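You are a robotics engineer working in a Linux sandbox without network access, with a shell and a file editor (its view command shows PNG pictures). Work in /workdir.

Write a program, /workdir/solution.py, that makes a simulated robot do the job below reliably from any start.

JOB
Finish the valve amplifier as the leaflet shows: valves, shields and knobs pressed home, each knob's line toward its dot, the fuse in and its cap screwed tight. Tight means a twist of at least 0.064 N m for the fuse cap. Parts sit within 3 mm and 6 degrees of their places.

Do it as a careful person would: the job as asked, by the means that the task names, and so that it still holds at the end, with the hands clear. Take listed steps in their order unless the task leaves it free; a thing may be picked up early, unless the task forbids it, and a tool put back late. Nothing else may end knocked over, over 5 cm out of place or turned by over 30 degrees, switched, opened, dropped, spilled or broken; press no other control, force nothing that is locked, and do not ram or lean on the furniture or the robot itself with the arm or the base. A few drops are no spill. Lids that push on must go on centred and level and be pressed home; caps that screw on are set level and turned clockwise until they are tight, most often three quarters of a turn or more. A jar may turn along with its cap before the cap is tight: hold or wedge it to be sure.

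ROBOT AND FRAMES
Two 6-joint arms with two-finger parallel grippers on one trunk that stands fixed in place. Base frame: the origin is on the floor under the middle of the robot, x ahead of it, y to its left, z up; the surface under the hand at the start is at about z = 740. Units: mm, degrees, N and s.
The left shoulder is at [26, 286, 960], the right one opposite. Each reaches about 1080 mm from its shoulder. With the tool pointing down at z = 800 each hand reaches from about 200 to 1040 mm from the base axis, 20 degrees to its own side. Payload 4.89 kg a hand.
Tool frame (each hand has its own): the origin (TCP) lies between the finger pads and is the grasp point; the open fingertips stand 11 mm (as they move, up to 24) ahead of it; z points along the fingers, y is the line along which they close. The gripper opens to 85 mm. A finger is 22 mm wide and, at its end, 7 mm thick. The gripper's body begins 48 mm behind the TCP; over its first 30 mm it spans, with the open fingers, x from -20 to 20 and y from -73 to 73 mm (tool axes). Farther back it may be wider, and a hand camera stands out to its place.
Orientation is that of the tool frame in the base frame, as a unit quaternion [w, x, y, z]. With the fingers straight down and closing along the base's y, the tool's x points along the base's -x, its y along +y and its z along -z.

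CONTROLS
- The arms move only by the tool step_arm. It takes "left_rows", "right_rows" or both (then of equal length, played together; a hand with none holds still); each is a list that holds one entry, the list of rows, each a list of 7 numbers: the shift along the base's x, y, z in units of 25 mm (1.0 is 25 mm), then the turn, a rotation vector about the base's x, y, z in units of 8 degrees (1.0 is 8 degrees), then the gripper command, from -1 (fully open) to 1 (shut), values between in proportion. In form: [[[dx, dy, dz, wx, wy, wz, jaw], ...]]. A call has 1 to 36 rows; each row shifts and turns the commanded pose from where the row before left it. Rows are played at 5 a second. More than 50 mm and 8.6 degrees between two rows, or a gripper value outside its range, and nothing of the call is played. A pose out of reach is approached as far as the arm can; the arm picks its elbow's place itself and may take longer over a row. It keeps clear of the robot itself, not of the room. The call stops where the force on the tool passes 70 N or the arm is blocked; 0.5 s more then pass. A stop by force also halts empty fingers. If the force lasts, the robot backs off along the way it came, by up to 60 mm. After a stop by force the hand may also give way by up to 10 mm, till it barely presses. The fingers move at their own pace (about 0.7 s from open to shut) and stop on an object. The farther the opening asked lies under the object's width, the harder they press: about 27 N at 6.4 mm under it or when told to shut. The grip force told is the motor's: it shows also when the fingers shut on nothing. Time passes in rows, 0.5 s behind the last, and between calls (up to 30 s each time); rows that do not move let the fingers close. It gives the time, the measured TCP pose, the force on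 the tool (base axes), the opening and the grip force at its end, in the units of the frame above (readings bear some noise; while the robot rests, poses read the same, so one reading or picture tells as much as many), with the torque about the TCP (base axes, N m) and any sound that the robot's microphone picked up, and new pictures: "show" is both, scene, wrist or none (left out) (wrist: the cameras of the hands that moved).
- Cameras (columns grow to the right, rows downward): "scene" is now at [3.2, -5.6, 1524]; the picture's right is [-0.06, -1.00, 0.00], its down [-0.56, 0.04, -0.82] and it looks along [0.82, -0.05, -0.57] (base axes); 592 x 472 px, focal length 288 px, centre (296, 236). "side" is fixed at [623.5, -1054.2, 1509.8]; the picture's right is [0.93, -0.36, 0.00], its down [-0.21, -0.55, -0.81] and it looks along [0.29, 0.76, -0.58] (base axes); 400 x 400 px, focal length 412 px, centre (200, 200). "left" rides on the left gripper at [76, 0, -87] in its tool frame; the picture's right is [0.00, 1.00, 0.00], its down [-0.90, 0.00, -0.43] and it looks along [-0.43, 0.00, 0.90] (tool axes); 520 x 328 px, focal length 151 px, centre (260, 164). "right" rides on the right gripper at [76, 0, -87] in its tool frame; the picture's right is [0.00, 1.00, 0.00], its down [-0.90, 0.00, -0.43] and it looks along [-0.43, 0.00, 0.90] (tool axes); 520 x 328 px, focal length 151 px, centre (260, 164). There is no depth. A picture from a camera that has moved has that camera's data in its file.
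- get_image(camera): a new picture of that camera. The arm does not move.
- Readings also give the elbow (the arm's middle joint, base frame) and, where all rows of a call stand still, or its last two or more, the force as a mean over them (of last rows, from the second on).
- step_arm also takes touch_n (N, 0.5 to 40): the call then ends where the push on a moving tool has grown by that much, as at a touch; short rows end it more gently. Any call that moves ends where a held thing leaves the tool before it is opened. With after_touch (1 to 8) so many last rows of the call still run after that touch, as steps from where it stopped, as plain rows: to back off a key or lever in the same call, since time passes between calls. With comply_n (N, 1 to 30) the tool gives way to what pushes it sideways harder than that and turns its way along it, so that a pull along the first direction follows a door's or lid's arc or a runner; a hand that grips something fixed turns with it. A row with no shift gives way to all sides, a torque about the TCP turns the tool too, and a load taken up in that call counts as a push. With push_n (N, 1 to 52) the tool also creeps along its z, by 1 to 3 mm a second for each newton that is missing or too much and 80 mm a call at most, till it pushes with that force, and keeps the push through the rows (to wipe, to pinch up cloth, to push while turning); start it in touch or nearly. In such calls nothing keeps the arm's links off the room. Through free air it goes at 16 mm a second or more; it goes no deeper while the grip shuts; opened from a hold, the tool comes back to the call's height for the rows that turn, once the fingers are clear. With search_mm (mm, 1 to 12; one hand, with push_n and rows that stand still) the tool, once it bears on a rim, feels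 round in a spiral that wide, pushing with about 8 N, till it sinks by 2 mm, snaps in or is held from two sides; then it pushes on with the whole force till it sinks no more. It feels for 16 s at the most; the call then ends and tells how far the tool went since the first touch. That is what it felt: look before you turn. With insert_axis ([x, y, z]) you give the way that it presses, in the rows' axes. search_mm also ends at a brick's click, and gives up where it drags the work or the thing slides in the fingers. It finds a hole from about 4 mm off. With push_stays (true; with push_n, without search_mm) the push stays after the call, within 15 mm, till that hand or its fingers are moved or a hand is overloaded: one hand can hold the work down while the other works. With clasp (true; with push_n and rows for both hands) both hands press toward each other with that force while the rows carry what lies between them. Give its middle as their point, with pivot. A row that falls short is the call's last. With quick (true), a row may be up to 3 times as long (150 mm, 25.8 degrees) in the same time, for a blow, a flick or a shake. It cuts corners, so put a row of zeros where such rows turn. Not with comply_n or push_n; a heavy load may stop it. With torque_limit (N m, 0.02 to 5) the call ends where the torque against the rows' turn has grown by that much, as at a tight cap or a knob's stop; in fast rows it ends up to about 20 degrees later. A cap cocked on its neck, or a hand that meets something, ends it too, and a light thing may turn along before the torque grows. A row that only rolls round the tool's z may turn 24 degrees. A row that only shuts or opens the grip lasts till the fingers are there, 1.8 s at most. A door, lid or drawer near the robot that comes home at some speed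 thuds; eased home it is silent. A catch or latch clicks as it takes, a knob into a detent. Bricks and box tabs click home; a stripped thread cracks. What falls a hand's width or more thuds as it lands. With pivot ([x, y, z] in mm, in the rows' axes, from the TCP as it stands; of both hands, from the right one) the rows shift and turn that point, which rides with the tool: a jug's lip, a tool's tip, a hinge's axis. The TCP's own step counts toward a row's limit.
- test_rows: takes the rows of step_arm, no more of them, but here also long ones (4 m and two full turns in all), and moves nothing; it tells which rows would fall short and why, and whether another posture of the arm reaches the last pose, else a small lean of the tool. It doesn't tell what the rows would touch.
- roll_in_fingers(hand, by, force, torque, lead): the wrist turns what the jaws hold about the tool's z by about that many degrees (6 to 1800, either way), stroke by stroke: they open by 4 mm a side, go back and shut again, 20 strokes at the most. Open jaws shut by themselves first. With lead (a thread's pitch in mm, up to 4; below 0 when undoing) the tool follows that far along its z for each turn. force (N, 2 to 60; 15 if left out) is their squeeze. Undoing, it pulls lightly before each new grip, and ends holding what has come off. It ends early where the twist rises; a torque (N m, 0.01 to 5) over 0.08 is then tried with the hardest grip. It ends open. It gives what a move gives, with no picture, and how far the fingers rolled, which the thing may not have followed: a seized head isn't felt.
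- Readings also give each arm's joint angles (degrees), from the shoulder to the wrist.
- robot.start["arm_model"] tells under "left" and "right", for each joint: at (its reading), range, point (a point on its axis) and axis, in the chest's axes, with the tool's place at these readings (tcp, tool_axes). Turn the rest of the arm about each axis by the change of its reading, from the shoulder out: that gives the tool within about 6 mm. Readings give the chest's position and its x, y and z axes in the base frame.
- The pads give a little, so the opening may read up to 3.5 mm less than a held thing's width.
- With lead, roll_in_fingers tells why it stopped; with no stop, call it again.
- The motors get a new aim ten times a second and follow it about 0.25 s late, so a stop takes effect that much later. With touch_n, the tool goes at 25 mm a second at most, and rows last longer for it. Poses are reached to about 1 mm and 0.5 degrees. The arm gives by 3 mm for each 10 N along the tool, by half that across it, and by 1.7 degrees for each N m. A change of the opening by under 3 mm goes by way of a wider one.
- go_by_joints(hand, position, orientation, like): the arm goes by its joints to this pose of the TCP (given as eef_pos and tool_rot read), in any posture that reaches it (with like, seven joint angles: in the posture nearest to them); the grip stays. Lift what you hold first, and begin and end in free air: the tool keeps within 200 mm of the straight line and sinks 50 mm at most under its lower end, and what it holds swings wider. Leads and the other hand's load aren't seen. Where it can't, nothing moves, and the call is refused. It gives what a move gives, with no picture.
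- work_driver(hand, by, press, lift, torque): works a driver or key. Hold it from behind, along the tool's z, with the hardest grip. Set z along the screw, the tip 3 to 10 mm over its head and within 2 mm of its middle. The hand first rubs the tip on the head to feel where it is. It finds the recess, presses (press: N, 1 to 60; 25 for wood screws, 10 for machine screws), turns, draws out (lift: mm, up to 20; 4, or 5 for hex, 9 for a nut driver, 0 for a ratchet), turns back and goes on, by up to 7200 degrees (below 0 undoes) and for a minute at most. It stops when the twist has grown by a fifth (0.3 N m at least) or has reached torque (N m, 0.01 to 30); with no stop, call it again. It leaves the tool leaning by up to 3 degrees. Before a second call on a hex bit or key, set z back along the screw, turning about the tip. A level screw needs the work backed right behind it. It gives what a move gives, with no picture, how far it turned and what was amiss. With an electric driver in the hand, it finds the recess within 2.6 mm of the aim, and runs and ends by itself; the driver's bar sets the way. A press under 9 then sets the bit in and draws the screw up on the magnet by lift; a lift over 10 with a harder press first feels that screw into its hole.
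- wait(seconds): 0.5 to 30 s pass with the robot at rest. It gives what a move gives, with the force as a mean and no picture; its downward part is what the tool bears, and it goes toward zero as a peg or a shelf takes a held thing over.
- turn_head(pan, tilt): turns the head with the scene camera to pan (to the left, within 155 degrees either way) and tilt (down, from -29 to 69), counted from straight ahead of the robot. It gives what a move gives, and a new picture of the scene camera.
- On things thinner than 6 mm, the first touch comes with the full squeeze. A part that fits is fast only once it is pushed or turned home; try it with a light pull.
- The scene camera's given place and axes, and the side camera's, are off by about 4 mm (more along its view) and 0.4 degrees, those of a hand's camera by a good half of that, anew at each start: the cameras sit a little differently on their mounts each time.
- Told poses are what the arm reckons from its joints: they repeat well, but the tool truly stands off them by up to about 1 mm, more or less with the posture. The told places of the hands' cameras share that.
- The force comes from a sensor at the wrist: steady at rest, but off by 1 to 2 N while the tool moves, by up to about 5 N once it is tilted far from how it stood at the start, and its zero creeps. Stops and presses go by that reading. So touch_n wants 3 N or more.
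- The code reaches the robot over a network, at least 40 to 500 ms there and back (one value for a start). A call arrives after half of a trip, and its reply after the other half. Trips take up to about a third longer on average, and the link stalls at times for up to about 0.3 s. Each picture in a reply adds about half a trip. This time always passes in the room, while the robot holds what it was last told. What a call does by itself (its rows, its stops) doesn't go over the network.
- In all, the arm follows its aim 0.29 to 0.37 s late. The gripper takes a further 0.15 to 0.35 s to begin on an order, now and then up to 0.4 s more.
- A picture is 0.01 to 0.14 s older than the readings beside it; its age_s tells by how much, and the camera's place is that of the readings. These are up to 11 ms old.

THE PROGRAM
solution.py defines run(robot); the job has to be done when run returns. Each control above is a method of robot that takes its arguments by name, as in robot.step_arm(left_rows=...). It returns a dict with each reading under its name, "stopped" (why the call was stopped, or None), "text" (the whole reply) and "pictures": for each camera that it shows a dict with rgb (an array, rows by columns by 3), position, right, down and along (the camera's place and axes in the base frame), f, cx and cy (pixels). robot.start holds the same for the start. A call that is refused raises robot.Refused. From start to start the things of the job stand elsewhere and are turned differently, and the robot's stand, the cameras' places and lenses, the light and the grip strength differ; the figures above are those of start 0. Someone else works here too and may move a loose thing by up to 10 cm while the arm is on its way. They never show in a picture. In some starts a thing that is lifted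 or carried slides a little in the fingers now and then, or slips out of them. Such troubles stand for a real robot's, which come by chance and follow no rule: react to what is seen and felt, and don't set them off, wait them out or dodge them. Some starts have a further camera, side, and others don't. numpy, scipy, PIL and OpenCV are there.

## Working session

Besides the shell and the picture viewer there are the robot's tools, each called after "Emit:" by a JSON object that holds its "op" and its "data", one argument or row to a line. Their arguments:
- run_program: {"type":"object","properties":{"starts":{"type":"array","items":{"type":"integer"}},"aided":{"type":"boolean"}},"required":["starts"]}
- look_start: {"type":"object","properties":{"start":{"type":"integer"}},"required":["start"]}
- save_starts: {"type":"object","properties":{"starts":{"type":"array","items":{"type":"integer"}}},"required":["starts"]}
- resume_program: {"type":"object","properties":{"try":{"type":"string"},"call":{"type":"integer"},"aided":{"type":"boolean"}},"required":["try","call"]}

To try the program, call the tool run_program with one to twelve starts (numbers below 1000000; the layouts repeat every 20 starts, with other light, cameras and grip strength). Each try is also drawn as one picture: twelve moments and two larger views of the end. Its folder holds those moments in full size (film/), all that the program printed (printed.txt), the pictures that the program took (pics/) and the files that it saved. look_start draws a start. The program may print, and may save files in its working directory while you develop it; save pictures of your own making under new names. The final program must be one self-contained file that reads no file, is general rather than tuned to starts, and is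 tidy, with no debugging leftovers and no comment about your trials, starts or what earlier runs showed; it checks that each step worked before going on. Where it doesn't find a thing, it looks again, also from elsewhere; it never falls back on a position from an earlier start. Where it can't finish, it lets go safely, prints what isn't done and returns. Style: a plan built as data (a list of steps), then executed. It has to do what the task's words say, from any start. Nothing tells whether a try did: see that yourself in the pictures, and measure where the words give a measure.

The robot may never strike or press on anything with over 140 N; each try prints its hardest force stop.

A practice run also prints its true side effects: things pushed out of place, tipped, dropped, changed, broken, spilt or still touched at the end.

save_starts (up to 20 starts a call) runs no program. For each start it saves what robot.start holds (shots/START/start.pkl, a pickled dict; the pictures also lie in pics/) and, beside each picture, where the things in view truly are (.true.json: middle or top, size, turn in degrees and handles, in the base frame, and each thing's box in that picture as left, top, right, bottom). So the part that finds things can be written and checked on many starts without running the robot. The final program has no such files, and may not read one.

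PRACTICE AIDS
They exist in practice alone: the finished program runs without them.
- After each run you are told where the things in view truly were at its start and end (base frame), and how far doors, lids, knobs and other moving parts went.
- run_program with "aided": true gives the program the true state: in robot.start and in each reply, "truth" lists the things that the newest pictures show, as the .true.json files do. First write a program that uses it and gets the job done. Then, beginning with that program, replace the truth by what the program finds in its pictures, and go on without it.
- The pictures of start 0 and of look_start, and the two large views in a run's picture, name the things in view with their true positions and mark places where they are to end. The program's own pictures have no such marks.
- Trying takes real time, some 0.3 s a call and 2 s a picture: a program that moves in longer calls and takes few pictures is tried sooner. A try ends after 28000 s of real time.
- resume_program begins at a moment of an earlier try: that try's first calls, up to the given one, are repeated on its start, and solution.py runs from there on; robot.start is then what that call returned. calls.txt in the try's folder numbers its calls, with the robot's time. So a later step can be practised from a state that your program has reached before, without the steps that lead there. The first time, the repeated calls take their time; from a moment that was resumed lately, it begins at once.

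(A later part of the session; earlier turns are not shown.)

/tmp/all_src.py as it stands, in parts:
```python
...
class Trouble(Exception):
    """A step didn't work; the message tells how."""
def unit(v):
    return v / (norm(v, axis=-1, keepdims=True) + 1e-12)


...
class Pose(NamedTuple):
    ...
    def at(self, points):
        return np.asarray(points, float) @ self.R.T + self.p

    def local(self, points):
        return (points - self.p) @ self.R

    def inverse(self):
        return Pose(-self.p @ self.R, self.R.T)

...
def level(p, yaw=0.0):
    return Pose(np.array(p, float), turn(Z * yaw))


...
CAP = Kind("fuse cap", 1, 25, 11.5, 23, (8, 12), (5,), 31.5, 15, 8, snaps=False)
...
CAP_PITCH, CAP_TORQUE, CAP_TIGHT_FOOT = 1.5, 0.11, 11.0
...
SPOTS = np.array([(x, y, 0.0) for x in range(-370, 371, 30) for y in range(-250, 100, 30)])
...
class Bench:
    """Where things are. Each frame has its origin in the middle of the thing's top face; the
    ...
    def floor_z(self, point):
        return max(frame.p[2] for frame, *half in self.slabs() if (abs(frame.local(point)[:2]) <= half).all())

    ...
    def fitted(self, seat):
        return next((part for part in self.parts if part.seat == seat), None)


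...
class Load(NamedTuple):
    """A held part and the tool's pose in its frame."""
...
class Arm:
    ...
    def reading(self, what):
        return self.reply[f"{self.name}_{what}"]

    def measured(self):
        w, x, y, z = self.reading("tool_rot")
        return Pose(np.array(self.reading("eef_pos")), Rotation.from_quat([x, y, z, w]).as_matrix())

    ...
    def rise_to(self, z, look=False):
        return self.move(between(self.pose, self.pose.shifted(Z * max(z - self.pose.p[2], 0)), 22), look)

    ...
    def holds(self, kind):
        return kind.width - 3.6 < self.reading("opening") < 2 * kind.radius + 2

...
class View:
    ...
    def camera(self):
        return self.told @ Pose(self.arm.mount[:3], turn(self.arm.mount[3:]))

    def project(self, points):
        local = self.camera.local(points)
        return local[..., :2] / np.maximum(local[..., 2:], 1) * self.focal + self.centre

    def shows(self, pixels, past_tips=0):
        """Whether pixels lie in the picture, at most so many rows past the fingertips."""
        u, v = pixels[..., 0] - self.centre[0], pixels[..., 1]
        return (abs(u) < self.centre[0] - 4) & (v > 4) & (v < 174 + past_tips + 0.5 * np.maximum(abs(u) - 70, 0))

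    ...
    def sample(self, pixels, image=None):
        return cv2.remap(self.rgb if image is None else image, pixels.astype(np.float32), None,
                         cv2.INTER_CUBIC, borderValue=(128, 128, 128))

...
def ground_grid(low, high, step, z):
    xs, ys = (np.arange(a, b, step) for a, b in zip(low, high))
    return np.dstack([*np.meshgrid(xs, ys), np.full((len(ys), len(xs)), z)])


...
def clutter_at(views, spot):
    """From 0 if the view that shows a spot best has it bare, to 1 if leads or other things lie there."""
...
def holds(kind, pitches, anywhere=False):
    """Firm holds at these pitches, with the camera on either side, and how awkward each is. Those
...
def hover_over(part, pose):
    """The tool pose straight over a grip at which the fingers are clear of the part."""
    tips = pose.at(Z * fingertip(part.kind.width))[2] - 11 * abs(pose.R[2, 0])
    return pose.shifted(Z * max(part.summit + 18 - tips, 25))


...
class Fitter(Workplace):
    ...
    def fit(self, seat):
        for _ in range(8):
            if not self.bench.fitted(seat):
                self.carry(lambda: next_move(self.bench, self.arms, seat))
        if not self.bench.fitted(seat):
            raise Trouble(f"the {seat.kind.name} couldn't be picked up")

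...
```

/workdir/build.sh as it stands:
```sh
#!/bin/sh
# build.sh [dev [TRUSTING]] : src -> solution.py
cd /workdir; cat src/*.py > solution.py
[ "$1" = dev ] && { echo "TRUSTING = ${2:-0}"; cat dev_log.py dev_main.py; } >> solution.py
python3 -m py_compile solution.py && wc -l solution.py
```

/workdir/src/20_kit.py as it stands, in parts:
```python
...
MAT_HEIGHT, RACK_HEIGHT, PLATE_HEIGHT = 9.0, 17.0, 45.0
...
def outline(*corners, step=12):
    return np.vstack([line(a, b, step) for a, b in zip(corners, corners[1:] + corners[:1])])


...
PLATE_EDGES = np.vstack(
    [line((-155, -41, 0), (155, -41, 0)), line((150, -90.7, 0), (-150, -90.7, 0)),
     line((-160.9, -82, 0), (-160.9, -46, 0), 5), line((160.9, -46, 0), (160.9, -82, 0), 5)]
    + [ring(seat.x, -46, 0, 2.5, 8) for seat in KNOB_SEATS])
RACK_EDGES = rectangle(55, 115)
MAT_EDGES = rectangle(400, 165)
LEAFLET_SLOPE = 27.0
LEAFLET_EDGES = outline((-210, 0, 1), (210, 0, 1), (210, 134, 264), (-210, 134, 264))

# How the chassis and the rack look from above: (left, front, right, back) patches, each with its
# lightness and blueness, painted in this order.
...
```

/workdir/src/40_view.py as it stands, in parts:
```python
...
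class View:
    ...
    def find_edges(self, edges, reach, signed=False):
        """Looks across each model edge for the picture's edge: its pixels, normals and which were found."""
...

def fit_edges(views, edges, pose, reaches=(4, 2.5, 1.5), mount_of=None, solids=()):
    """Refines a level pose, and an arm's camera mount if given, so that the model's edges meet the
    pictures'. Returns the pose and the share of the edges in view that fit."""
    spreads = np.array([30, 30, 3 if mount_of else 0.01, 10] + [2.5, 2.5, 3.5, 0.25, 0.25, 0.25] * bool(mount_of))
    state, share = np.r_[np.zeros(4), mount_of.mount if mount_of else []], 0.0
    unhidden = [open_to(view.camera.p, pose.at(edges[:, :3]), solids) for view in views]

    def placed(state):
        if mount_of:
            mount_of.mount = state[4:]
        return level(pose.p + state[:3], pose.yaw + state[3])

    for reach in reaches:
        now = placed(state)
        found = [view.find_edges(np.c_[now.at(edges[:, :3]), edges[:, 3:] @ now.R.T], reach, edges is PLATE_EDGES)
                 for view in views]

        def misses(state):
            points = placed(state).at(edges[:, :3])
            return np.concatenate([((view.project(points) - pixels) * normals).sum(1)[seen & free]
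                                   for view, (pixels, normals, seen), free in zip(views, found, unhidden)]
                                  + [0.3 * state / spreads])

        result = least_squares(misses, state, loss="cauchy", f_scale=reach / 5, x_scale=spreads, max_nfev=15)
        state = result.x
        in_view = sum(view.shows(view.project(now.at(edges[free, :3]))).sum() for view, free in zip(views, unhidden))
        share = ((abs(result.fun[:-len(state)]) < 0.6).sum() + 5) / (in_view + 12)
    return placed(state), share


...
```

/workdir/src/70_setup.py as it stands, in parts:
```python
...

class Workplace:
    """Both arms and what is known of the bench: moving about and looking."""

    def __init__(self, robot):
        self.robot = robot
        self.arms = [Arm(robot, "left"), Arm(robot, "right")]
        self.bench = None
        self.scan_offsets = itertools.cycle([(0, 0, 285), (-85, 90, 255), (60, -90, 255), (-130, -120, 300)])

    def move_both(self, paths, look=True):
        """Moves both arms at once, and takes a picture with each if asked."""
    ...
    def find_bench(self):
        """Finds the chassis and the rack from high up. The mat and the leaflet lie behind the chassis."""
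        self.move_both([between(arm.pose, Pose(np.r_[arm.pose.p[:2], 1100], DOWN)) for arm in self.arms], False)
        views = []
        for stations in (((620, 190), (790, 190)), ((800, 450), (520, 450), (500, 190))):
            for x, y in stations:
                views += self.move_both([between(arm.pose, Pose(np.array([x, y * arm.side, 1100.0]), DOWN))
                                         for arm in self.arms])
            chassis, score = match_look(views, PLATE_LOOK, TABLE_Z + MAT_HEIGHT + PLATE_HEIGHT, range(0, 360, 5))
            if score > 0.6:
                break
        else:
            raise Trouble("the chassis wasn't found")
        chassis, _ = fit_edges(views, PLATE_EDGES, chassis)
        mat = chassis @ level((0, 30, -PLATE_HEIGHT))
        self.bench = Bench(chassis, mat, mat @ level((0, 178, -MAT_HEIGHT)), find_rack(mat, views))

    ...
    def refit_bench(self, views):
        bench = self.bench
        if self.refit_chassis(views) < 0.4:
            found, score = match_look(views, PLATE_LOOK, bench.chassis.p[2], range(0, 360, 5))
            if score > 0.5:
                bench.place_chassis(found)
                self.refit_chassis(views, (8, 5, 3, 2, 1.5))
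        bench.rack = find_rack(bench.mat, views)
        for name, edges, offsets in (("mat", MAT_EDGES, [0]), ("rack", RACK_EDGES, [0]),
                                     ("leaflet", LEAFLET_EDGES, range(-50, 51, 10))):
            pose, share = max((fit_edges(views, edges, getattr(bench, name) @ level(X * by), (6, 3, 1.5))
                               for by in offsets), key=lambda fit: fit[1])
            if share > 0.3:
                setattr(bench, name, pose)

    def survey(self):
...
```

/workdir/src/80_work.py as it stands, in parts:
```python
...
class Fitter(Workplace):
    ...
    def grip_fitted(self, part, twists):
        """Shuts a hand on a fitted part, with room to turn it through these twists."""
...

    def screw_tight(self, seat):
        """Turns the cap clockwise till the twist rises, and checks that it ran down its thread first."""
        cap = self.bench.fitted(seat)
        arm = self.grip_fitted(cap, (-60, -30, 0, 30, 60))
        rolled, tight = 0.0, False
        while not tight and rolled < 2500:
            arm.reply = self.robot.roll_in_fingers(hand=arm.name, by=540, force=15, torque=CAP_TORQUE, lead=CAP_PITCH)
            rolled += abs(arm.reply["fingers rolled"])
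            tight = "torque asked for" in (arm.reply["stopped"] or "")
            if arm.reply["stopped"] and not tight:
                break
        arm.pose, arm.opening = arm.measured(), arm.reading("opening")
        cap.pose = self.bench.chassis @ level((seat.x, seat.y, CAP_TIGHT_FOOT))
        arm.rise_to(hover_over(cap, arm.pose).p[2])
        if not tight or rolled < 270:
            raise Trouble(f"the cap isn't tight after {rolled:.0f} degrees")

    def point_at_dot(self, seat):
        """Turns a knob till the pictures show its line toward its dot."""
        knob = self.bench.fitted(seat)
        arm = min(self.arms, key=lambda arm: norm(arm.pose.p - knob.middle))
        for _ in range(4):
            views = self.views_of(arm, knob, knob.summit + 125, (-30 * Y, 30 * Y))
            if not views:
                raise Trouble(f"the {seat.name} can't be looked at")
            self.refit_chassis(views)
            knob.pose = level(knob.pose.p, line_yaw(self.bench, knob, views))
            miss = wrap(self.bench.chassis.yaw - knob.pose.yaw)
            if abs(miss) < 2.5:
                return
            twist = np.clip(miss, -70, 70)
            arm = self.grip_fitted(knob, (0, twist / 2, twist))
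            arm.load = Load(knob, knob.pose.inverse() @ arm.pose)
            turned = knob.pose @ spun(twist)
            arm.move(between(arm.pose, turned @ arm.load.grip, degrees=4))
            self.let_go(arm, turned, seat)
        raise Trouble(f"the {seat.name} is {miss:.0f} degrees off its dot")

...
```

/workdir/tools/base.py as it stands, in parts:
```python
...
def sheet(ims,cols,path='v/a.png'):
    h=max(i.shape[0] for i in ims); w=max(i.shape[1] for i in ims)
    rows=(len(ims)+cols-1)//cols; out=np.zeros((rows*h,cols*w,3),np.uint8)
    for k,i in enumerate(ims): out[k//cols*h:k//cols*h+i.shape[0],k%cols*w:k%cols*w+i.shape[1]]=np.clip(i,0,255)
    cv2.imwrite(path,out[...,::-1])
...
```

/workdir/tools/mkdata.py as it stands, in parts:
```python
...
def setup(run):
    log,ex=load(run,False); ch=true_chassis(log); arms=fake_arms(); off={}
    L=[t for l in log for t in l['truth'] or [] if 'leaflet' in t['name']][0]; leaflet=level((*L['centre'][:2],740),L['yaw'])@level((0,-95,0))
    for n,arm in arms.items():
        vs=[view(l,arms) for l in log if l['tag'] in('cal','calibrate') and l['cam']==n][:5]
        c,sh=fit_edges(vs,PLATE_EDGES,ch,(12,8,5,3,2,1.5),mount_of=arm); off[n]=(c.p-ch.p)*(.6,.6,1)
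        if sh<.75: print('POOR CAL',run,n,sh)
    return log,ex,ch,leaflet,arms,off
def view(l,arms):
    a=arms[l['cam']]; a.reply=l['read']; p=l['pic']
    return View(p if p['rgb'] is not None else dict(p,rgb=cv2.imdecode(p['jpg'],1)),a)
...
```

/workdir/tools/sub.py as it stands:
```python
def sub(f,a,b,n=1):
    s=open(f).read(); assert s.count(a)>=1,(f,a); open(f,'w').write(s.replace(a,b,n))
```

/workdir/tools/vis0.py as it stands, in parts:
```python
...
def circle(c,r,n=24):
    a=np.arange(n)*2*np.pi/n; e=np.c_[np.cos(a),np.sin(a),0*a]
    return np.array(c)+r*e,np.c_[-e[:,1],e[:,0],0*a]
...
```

View /workdir/v/a.png

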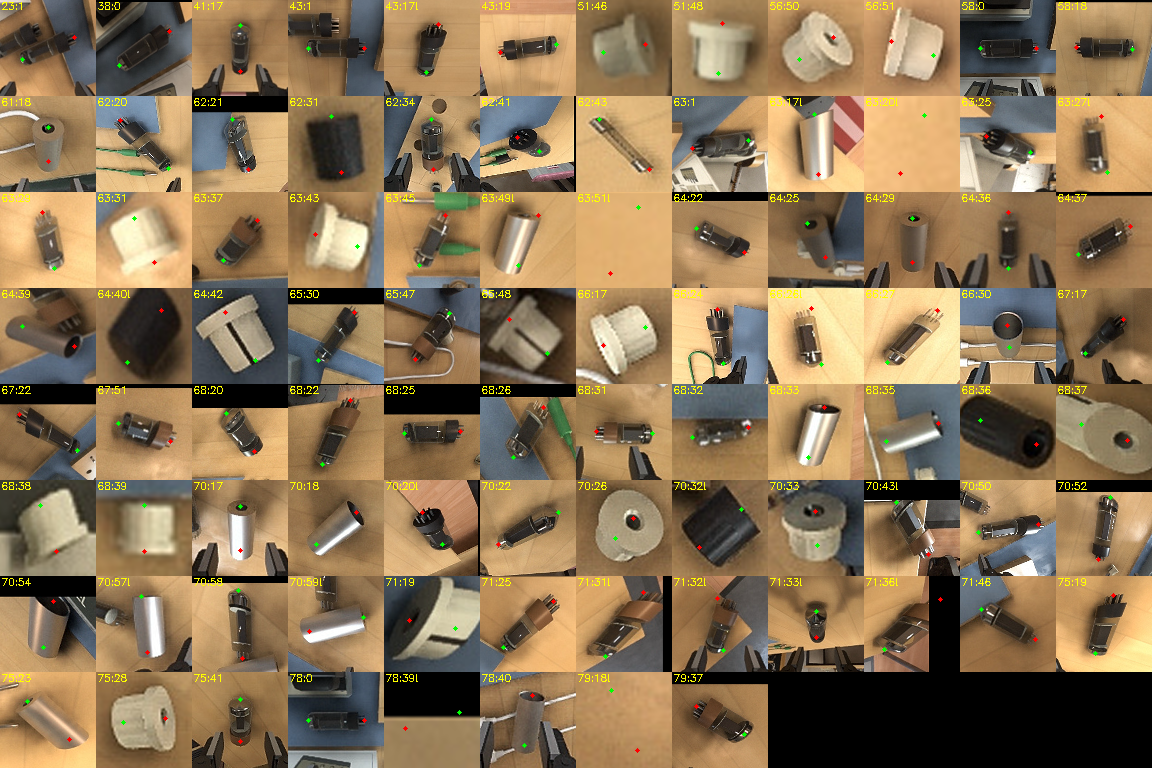

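```bash
cd /workdir && export OPENBLAS_NUM_THREADS=1; cat > /tmp/t.py <<'E'
import sys; _n=__name__; __name__='x'
exec(open('/workdir/tools/mkdata.py').read())
ims=[]
for run in ['runs/015_start%d'%s for s in (64,65,66,68,71,75)]:
    log,ex,ch,leaflet,arms,off=setup(run); g=[l for l in log if l['tag']=='scan'][:18]; views=[view(l,arms) for l in g]
    b=Bench(**{k:Pose(*v) for k,v in ex['state']['bench'].items()})
    t0=time.time(); cl=[clutter_at(views,np.r_[s[:2],b.floor_z(s)]) for s in b.mat.at(SPOTS)]; print(time.time()-t0,np.mean(np.array(cl)<.1))
    grid=b.mat.at(ground_grid((-430,-300),(430,150),1.6,-4))[::-1]; tot=0; W=1e-9
    for v in views:
        px=v.project(grid); w=(v.shows(px)*unit(v.camera.p-grid)[...,2]**40)[...,None]; tot=tot+w*v.sample(px); W=W+w
    im=np.clip(tot/W,0,255).astype(np.uint8).copy()
    for s,c in zip(SPOTS,cl): cv2.circle(im,(int((s[0]+430)/1.6),int((150-s[1])/1.6)),2,(255*c,255*(1-c),0),-1)
    ims.append(im)
sheet(ims,2)
E
python3 /tmp/t.py
```

```text
0.3769857883453369 0.18Traceback (most recent call last):
  File "/tmp/t.py", line 12, in <module>
    for s,c in zip(SPOTS,cl): cv2.circle(im,(int((s[0]+430)/1.6),int((150-s[1])/1.6)),2,(255*c,255*(1-c),0),-1)
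                              ~~~~~~~~~~^^^^^^^^^^^^^^^^^^^^^^^^^^^^^^^^^^^^^^^^^^^^^^^^^^^^^^^^^^^^^^^^^^^^^^^
cv2.error: OpenCV(4.12.0) :-1: error: (-5:Bad argument) in function 'circle'
> Overload resolution failed:
>  - Scalar value for argument 'color' is not numeric
>  - Scalar value for argument 'color' is not numeric
```

View /workdir/v/a.png

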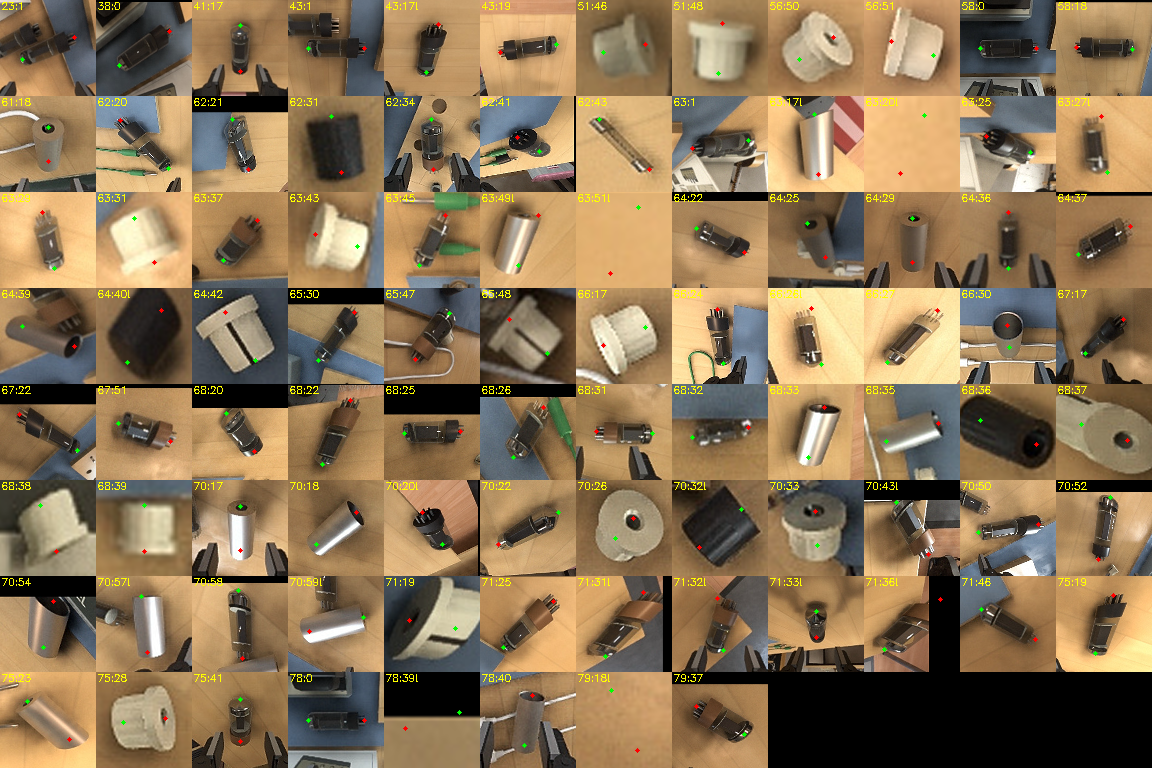

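```bash
cd /workdir && export OPENBLAS_NUM_THREADS=1; sed -i 's/(255\*c,255\*(1-c),0)/(int(255*c),int(255*(1-c)),0)/' /tmp/t.py; python3 /tmp/t.py && cp v/a.png v/b.png
```

```text
0.37961745262145996 0.18
0.3902599811553955 0.19666666666666666
0.3782031536102295 0.25666666666666665
0.4059181213378906 0.22333333333333333
0.40512752532958984 0.22
0.39768052101135254 0.19666666666666666
```

View /workdir/v/b.png

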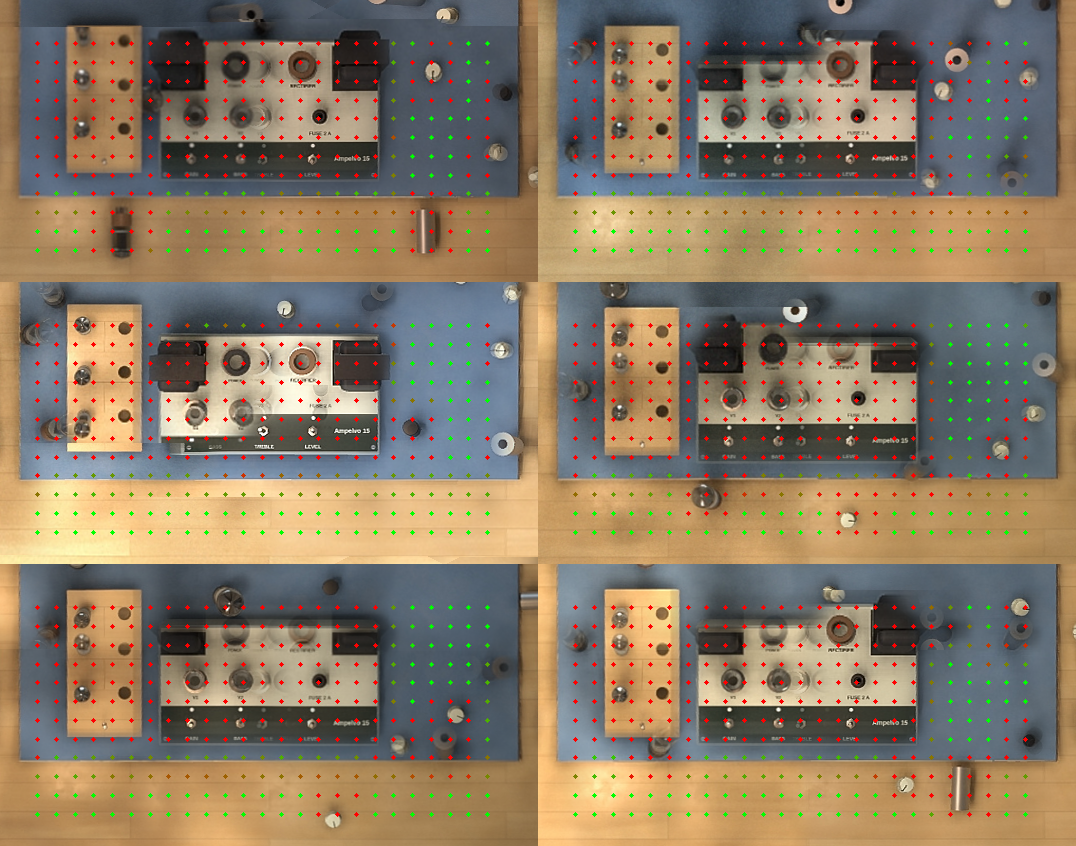

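```bash
cd /workdir && export OPENBLAS_NUM_THREADS=1; python3 - <<'E'
exec(open('tools/sub.py').read())
sub('src/20_kit.py','''LEAFLET_EDGES = outline((-210, 0, 1), (210, 0, 1), (210, 134, 264), (-210, 134, 264))
''','''LEAFLET_EDGES = outline((-210, 0, 1), (210, 0, 1), (210, 134, 264), (-210, 134, 264))
LEAFLET_SIDES = LEAFLET_EDGES[LEAFLET_EDGES[:, 3] == 0]
''')
f='src/70_setup.py'
sub(f,'''        for name, edges, offsets in (("mat", MAT_EDGES, [0]), ("rack", RACK_EDGES, [0]),
                                     ("leaflet", LEAFLET_EDGES, range(-50, 51, 10))):
            pose, share = max((fit_edges(views, edges, getattr(bench, name) @ level(X * by), (6, 3, 1.5))
                               for by in offsets), key=lambda fit: fit[1])
            if share > 0.3:
                setattr(bench, name, pose)
''','''        bench.leaflet = find_leaflet(bench.mat, views)
        for name, edges in (("mat", MAT_EDGES), ("rack", RACK_EDGES), ("leaflet", LEAFLET_EDGES)):
            pose, share = fit_edges(views, edges, getattr(bench, name), (6, 3, 1.5))
            if share > 0.3:
                setattr(bench, name, pose)
''')
sub(f,'''

class Workplace:''','''

def find_leaflet(mat, views):
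    """The leaflet stands along the mat's back edge, where the views show both of its sides best."""
    def shown(pose):
        return sum(view.find_edges(moved_edges(pose, LEAFLET_SIDES), 1.5)[2].sum() for view in views)

    places = [mat @ level((x, 181, -MAT_HEIGHT)) for x in sorted(range(-90, 91, 3), key=abs)]
    return max(places, key=shown)


class Workplace:''')
sub(f,'mat @ level((0, 178, -MAT_HEIGHT)), find_rack','find_leaflet(mat, views), find_rack')
f='src/40_view.py'
sub(f,'''def fit_edges(''','''def moved_edges(pose, edges):
    return np.c_[pose.at(edges[:, :3]), edges[:, 3:] @ pose.R.T]


def fit_edges(''')
sub(f,'''        found = [view.find_edges(np.c_[now.at(edges[:, :3]), edges[:, 3:] @ now.R.T], reach, edges is PLATE_EDGES)
                 for view in views]''','''        found = [view.find_edges(moved_edges(now, edges), reach, edges is PLATE_EDGES) for view in views]''')
E
cat > /tmp/t.py <<'E'
import sys; _n=__name__; __name__='x'
exec(open('/workdir/tools/mkdata.py').read())
R=sorted(glob.glob('runs/01[2-5]*'))[int(sys.argv[1])::2]
for run in R:
    log,ex,ch,leaflet,arms,off=setup(run); mat=ch@level((0,30,-45.5)); out=[]
    for g in ([l for l in log if l['tag']=='find_bench'],[l for l in log if l['tag']=='scan'][:18]):
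        views=[view(l,arms) for l in g]; t0=time.time(); p=find_leaflet(mat,views); q,sh=fit_edges(views,LEAFLET_EDGES,p,(6,3,1.5))
        out+=[int(leaflet.local(p.p)[0]),leaflet.local(q.p)[:2].round().astype(int).tolist(),round(float(sh),2)]
    print(run[-2:],*out,end='; ')
E
python3 /tmp/t.py 0 > /tmp/a.txt & python3 /tmp/t.py 1 > /tmp/b.txt; wait; cat /tmp/a.txt /tmp/b.txt
```

```text
40 5 [4, 1] 0.62 0 [0, 0] 0.33; 41 2 [-1, -1] 0.73 0 [0, 0] 0.61; 44 4 [-1, 0] 0.69 1 [2, 0] 0.46; 51 2 [0, 0] 0.67 0 [0, 1] 0.58; 53 2 [1, 0] 0.82 5 [1, -1] 0.44; 57 0 [0, 0] 0.81 0 [1, -1] 0.55; 59 2 [1, -1] 0.78 0 [0, -1] 0.55; 60 0 [-1, 2] 0.7 0 [0, 0] 0.36; 62 2 [2, 1] 0.74 2 [1, 0] 0.45; 64 4 [-1, 0] 0.75 -1 [0, 0] 0.44; 66 -2 [-2, -2] 0.72 1 [1, -2] 0.64; 68 2 [1, 0] 0.73 0 [1, 1] 0.49; 71 2 [1, 0] 0.69 2 [1, 0] 0.63; 78 0 [-1, 2] 0.62 0 [0, 1] 0.52; 49 2 [-2, 1] 0.7 0 [0, 1] 0.4; 43 0 [0, 1] 0.81 0 [0, 0] 0.43; 46 1 [-2, -2] 0.72 1 [2, -2] 0.46; 52 -6 [1, -1] 0.69 0 [1, -1] 0.44; 56 -1 [0, 1] 0.81 10 [10, -1] 0.41; 58 0 [2, -1] 0.69 0 [1, -1] 0.59; 69 2 [1, 2] 0.75 0 [0, 1] 0.4; 61 5 [-1, 0] 0.66 0 [1, 0] 0.58; 63 0 [0, 0] 0.78 0 [0, 0] 0.41; 65 0 [-1, 0] 0.72 0 [0, -1] 0.58; 67 -2 [17, 1] 0.48 0 [-1, 0] 0.41; 70 0 [0, -2] 0.49 0 [0, -2] 0.52; 75 0 [-1, 0] 0.75 0 [0, 0] 0.56; 79 2 [2, 2] 0.76 0 [1, 1] 0.4; 
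```

```bash
cd /workdir && python3 - <<'E'
exec(open('tools/sub.py').read())
f='src/80_work.py'
s=open(f).read(); a=s.index('    def screw_tight'); b=s.index('    def point_at_dot')
s=s[:a]+'''    def roll(self, arm, by, **options):
        """Turns the cap along its thread, stroke by stroke. Returns why that ended early, or ""."""
        arm.reply = self.robot.roll_in_fingers(hand=arm.name, by=by, lead=np.sign(by) * CAP_PITCH, **options)
        arm.pose, arm.opening = arm.measured(), arm.reading("opening")
        return arm.reply["stopped"] or ""

    def screw_tight(self, seat):
        """Turns the cap clockwise till the twist rises. If it binds before it has run down its thread,
        or never, it is undone so that it can be set anew."""
        self.fit(seat)
        cap = self.bench.fitted(seat)
        arm = self.grip_fitted(cap, (-60, -30, 0, 30, 60))
        rolled, stopped = 0.0, ""
        while not stopped and rolled < 2000:
            stopped = self.roll(arm, 540, force=15, torque=CAP_TORQUE)
            rolled += abs(arm.reply["fingers rolled"])
        if "torque asked for" not in stopped or rolled < 270:
            self.roll(arm, -min(rolled + 180, 1800), force=25)
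            cap.seat = None
            if arm.holds(CAP):
                arm.load, arm.opening = Load(cap, level(cap.pose.p).inverse() @ arm.pose), 0
            raise Trouble(f"the cap wasn't tight after {rolled:.0f} degrees")
        cap.pose = self.bench.chassis @ level((seat.x, seat.y, CAP_TIGHT_FOOT))
        arm.rise_to(hover_over(cap, arm.pose).p[2])

'''+s[b:]
s=s.replace("lead=np.sign(by) * CAP_PITCH","lead=CAP_PITCH if by > 0 else -CAP_PITCH")
open(f,'w').write(s)
E
./build.sh dev 0
```

```text
2565 solution.py
```

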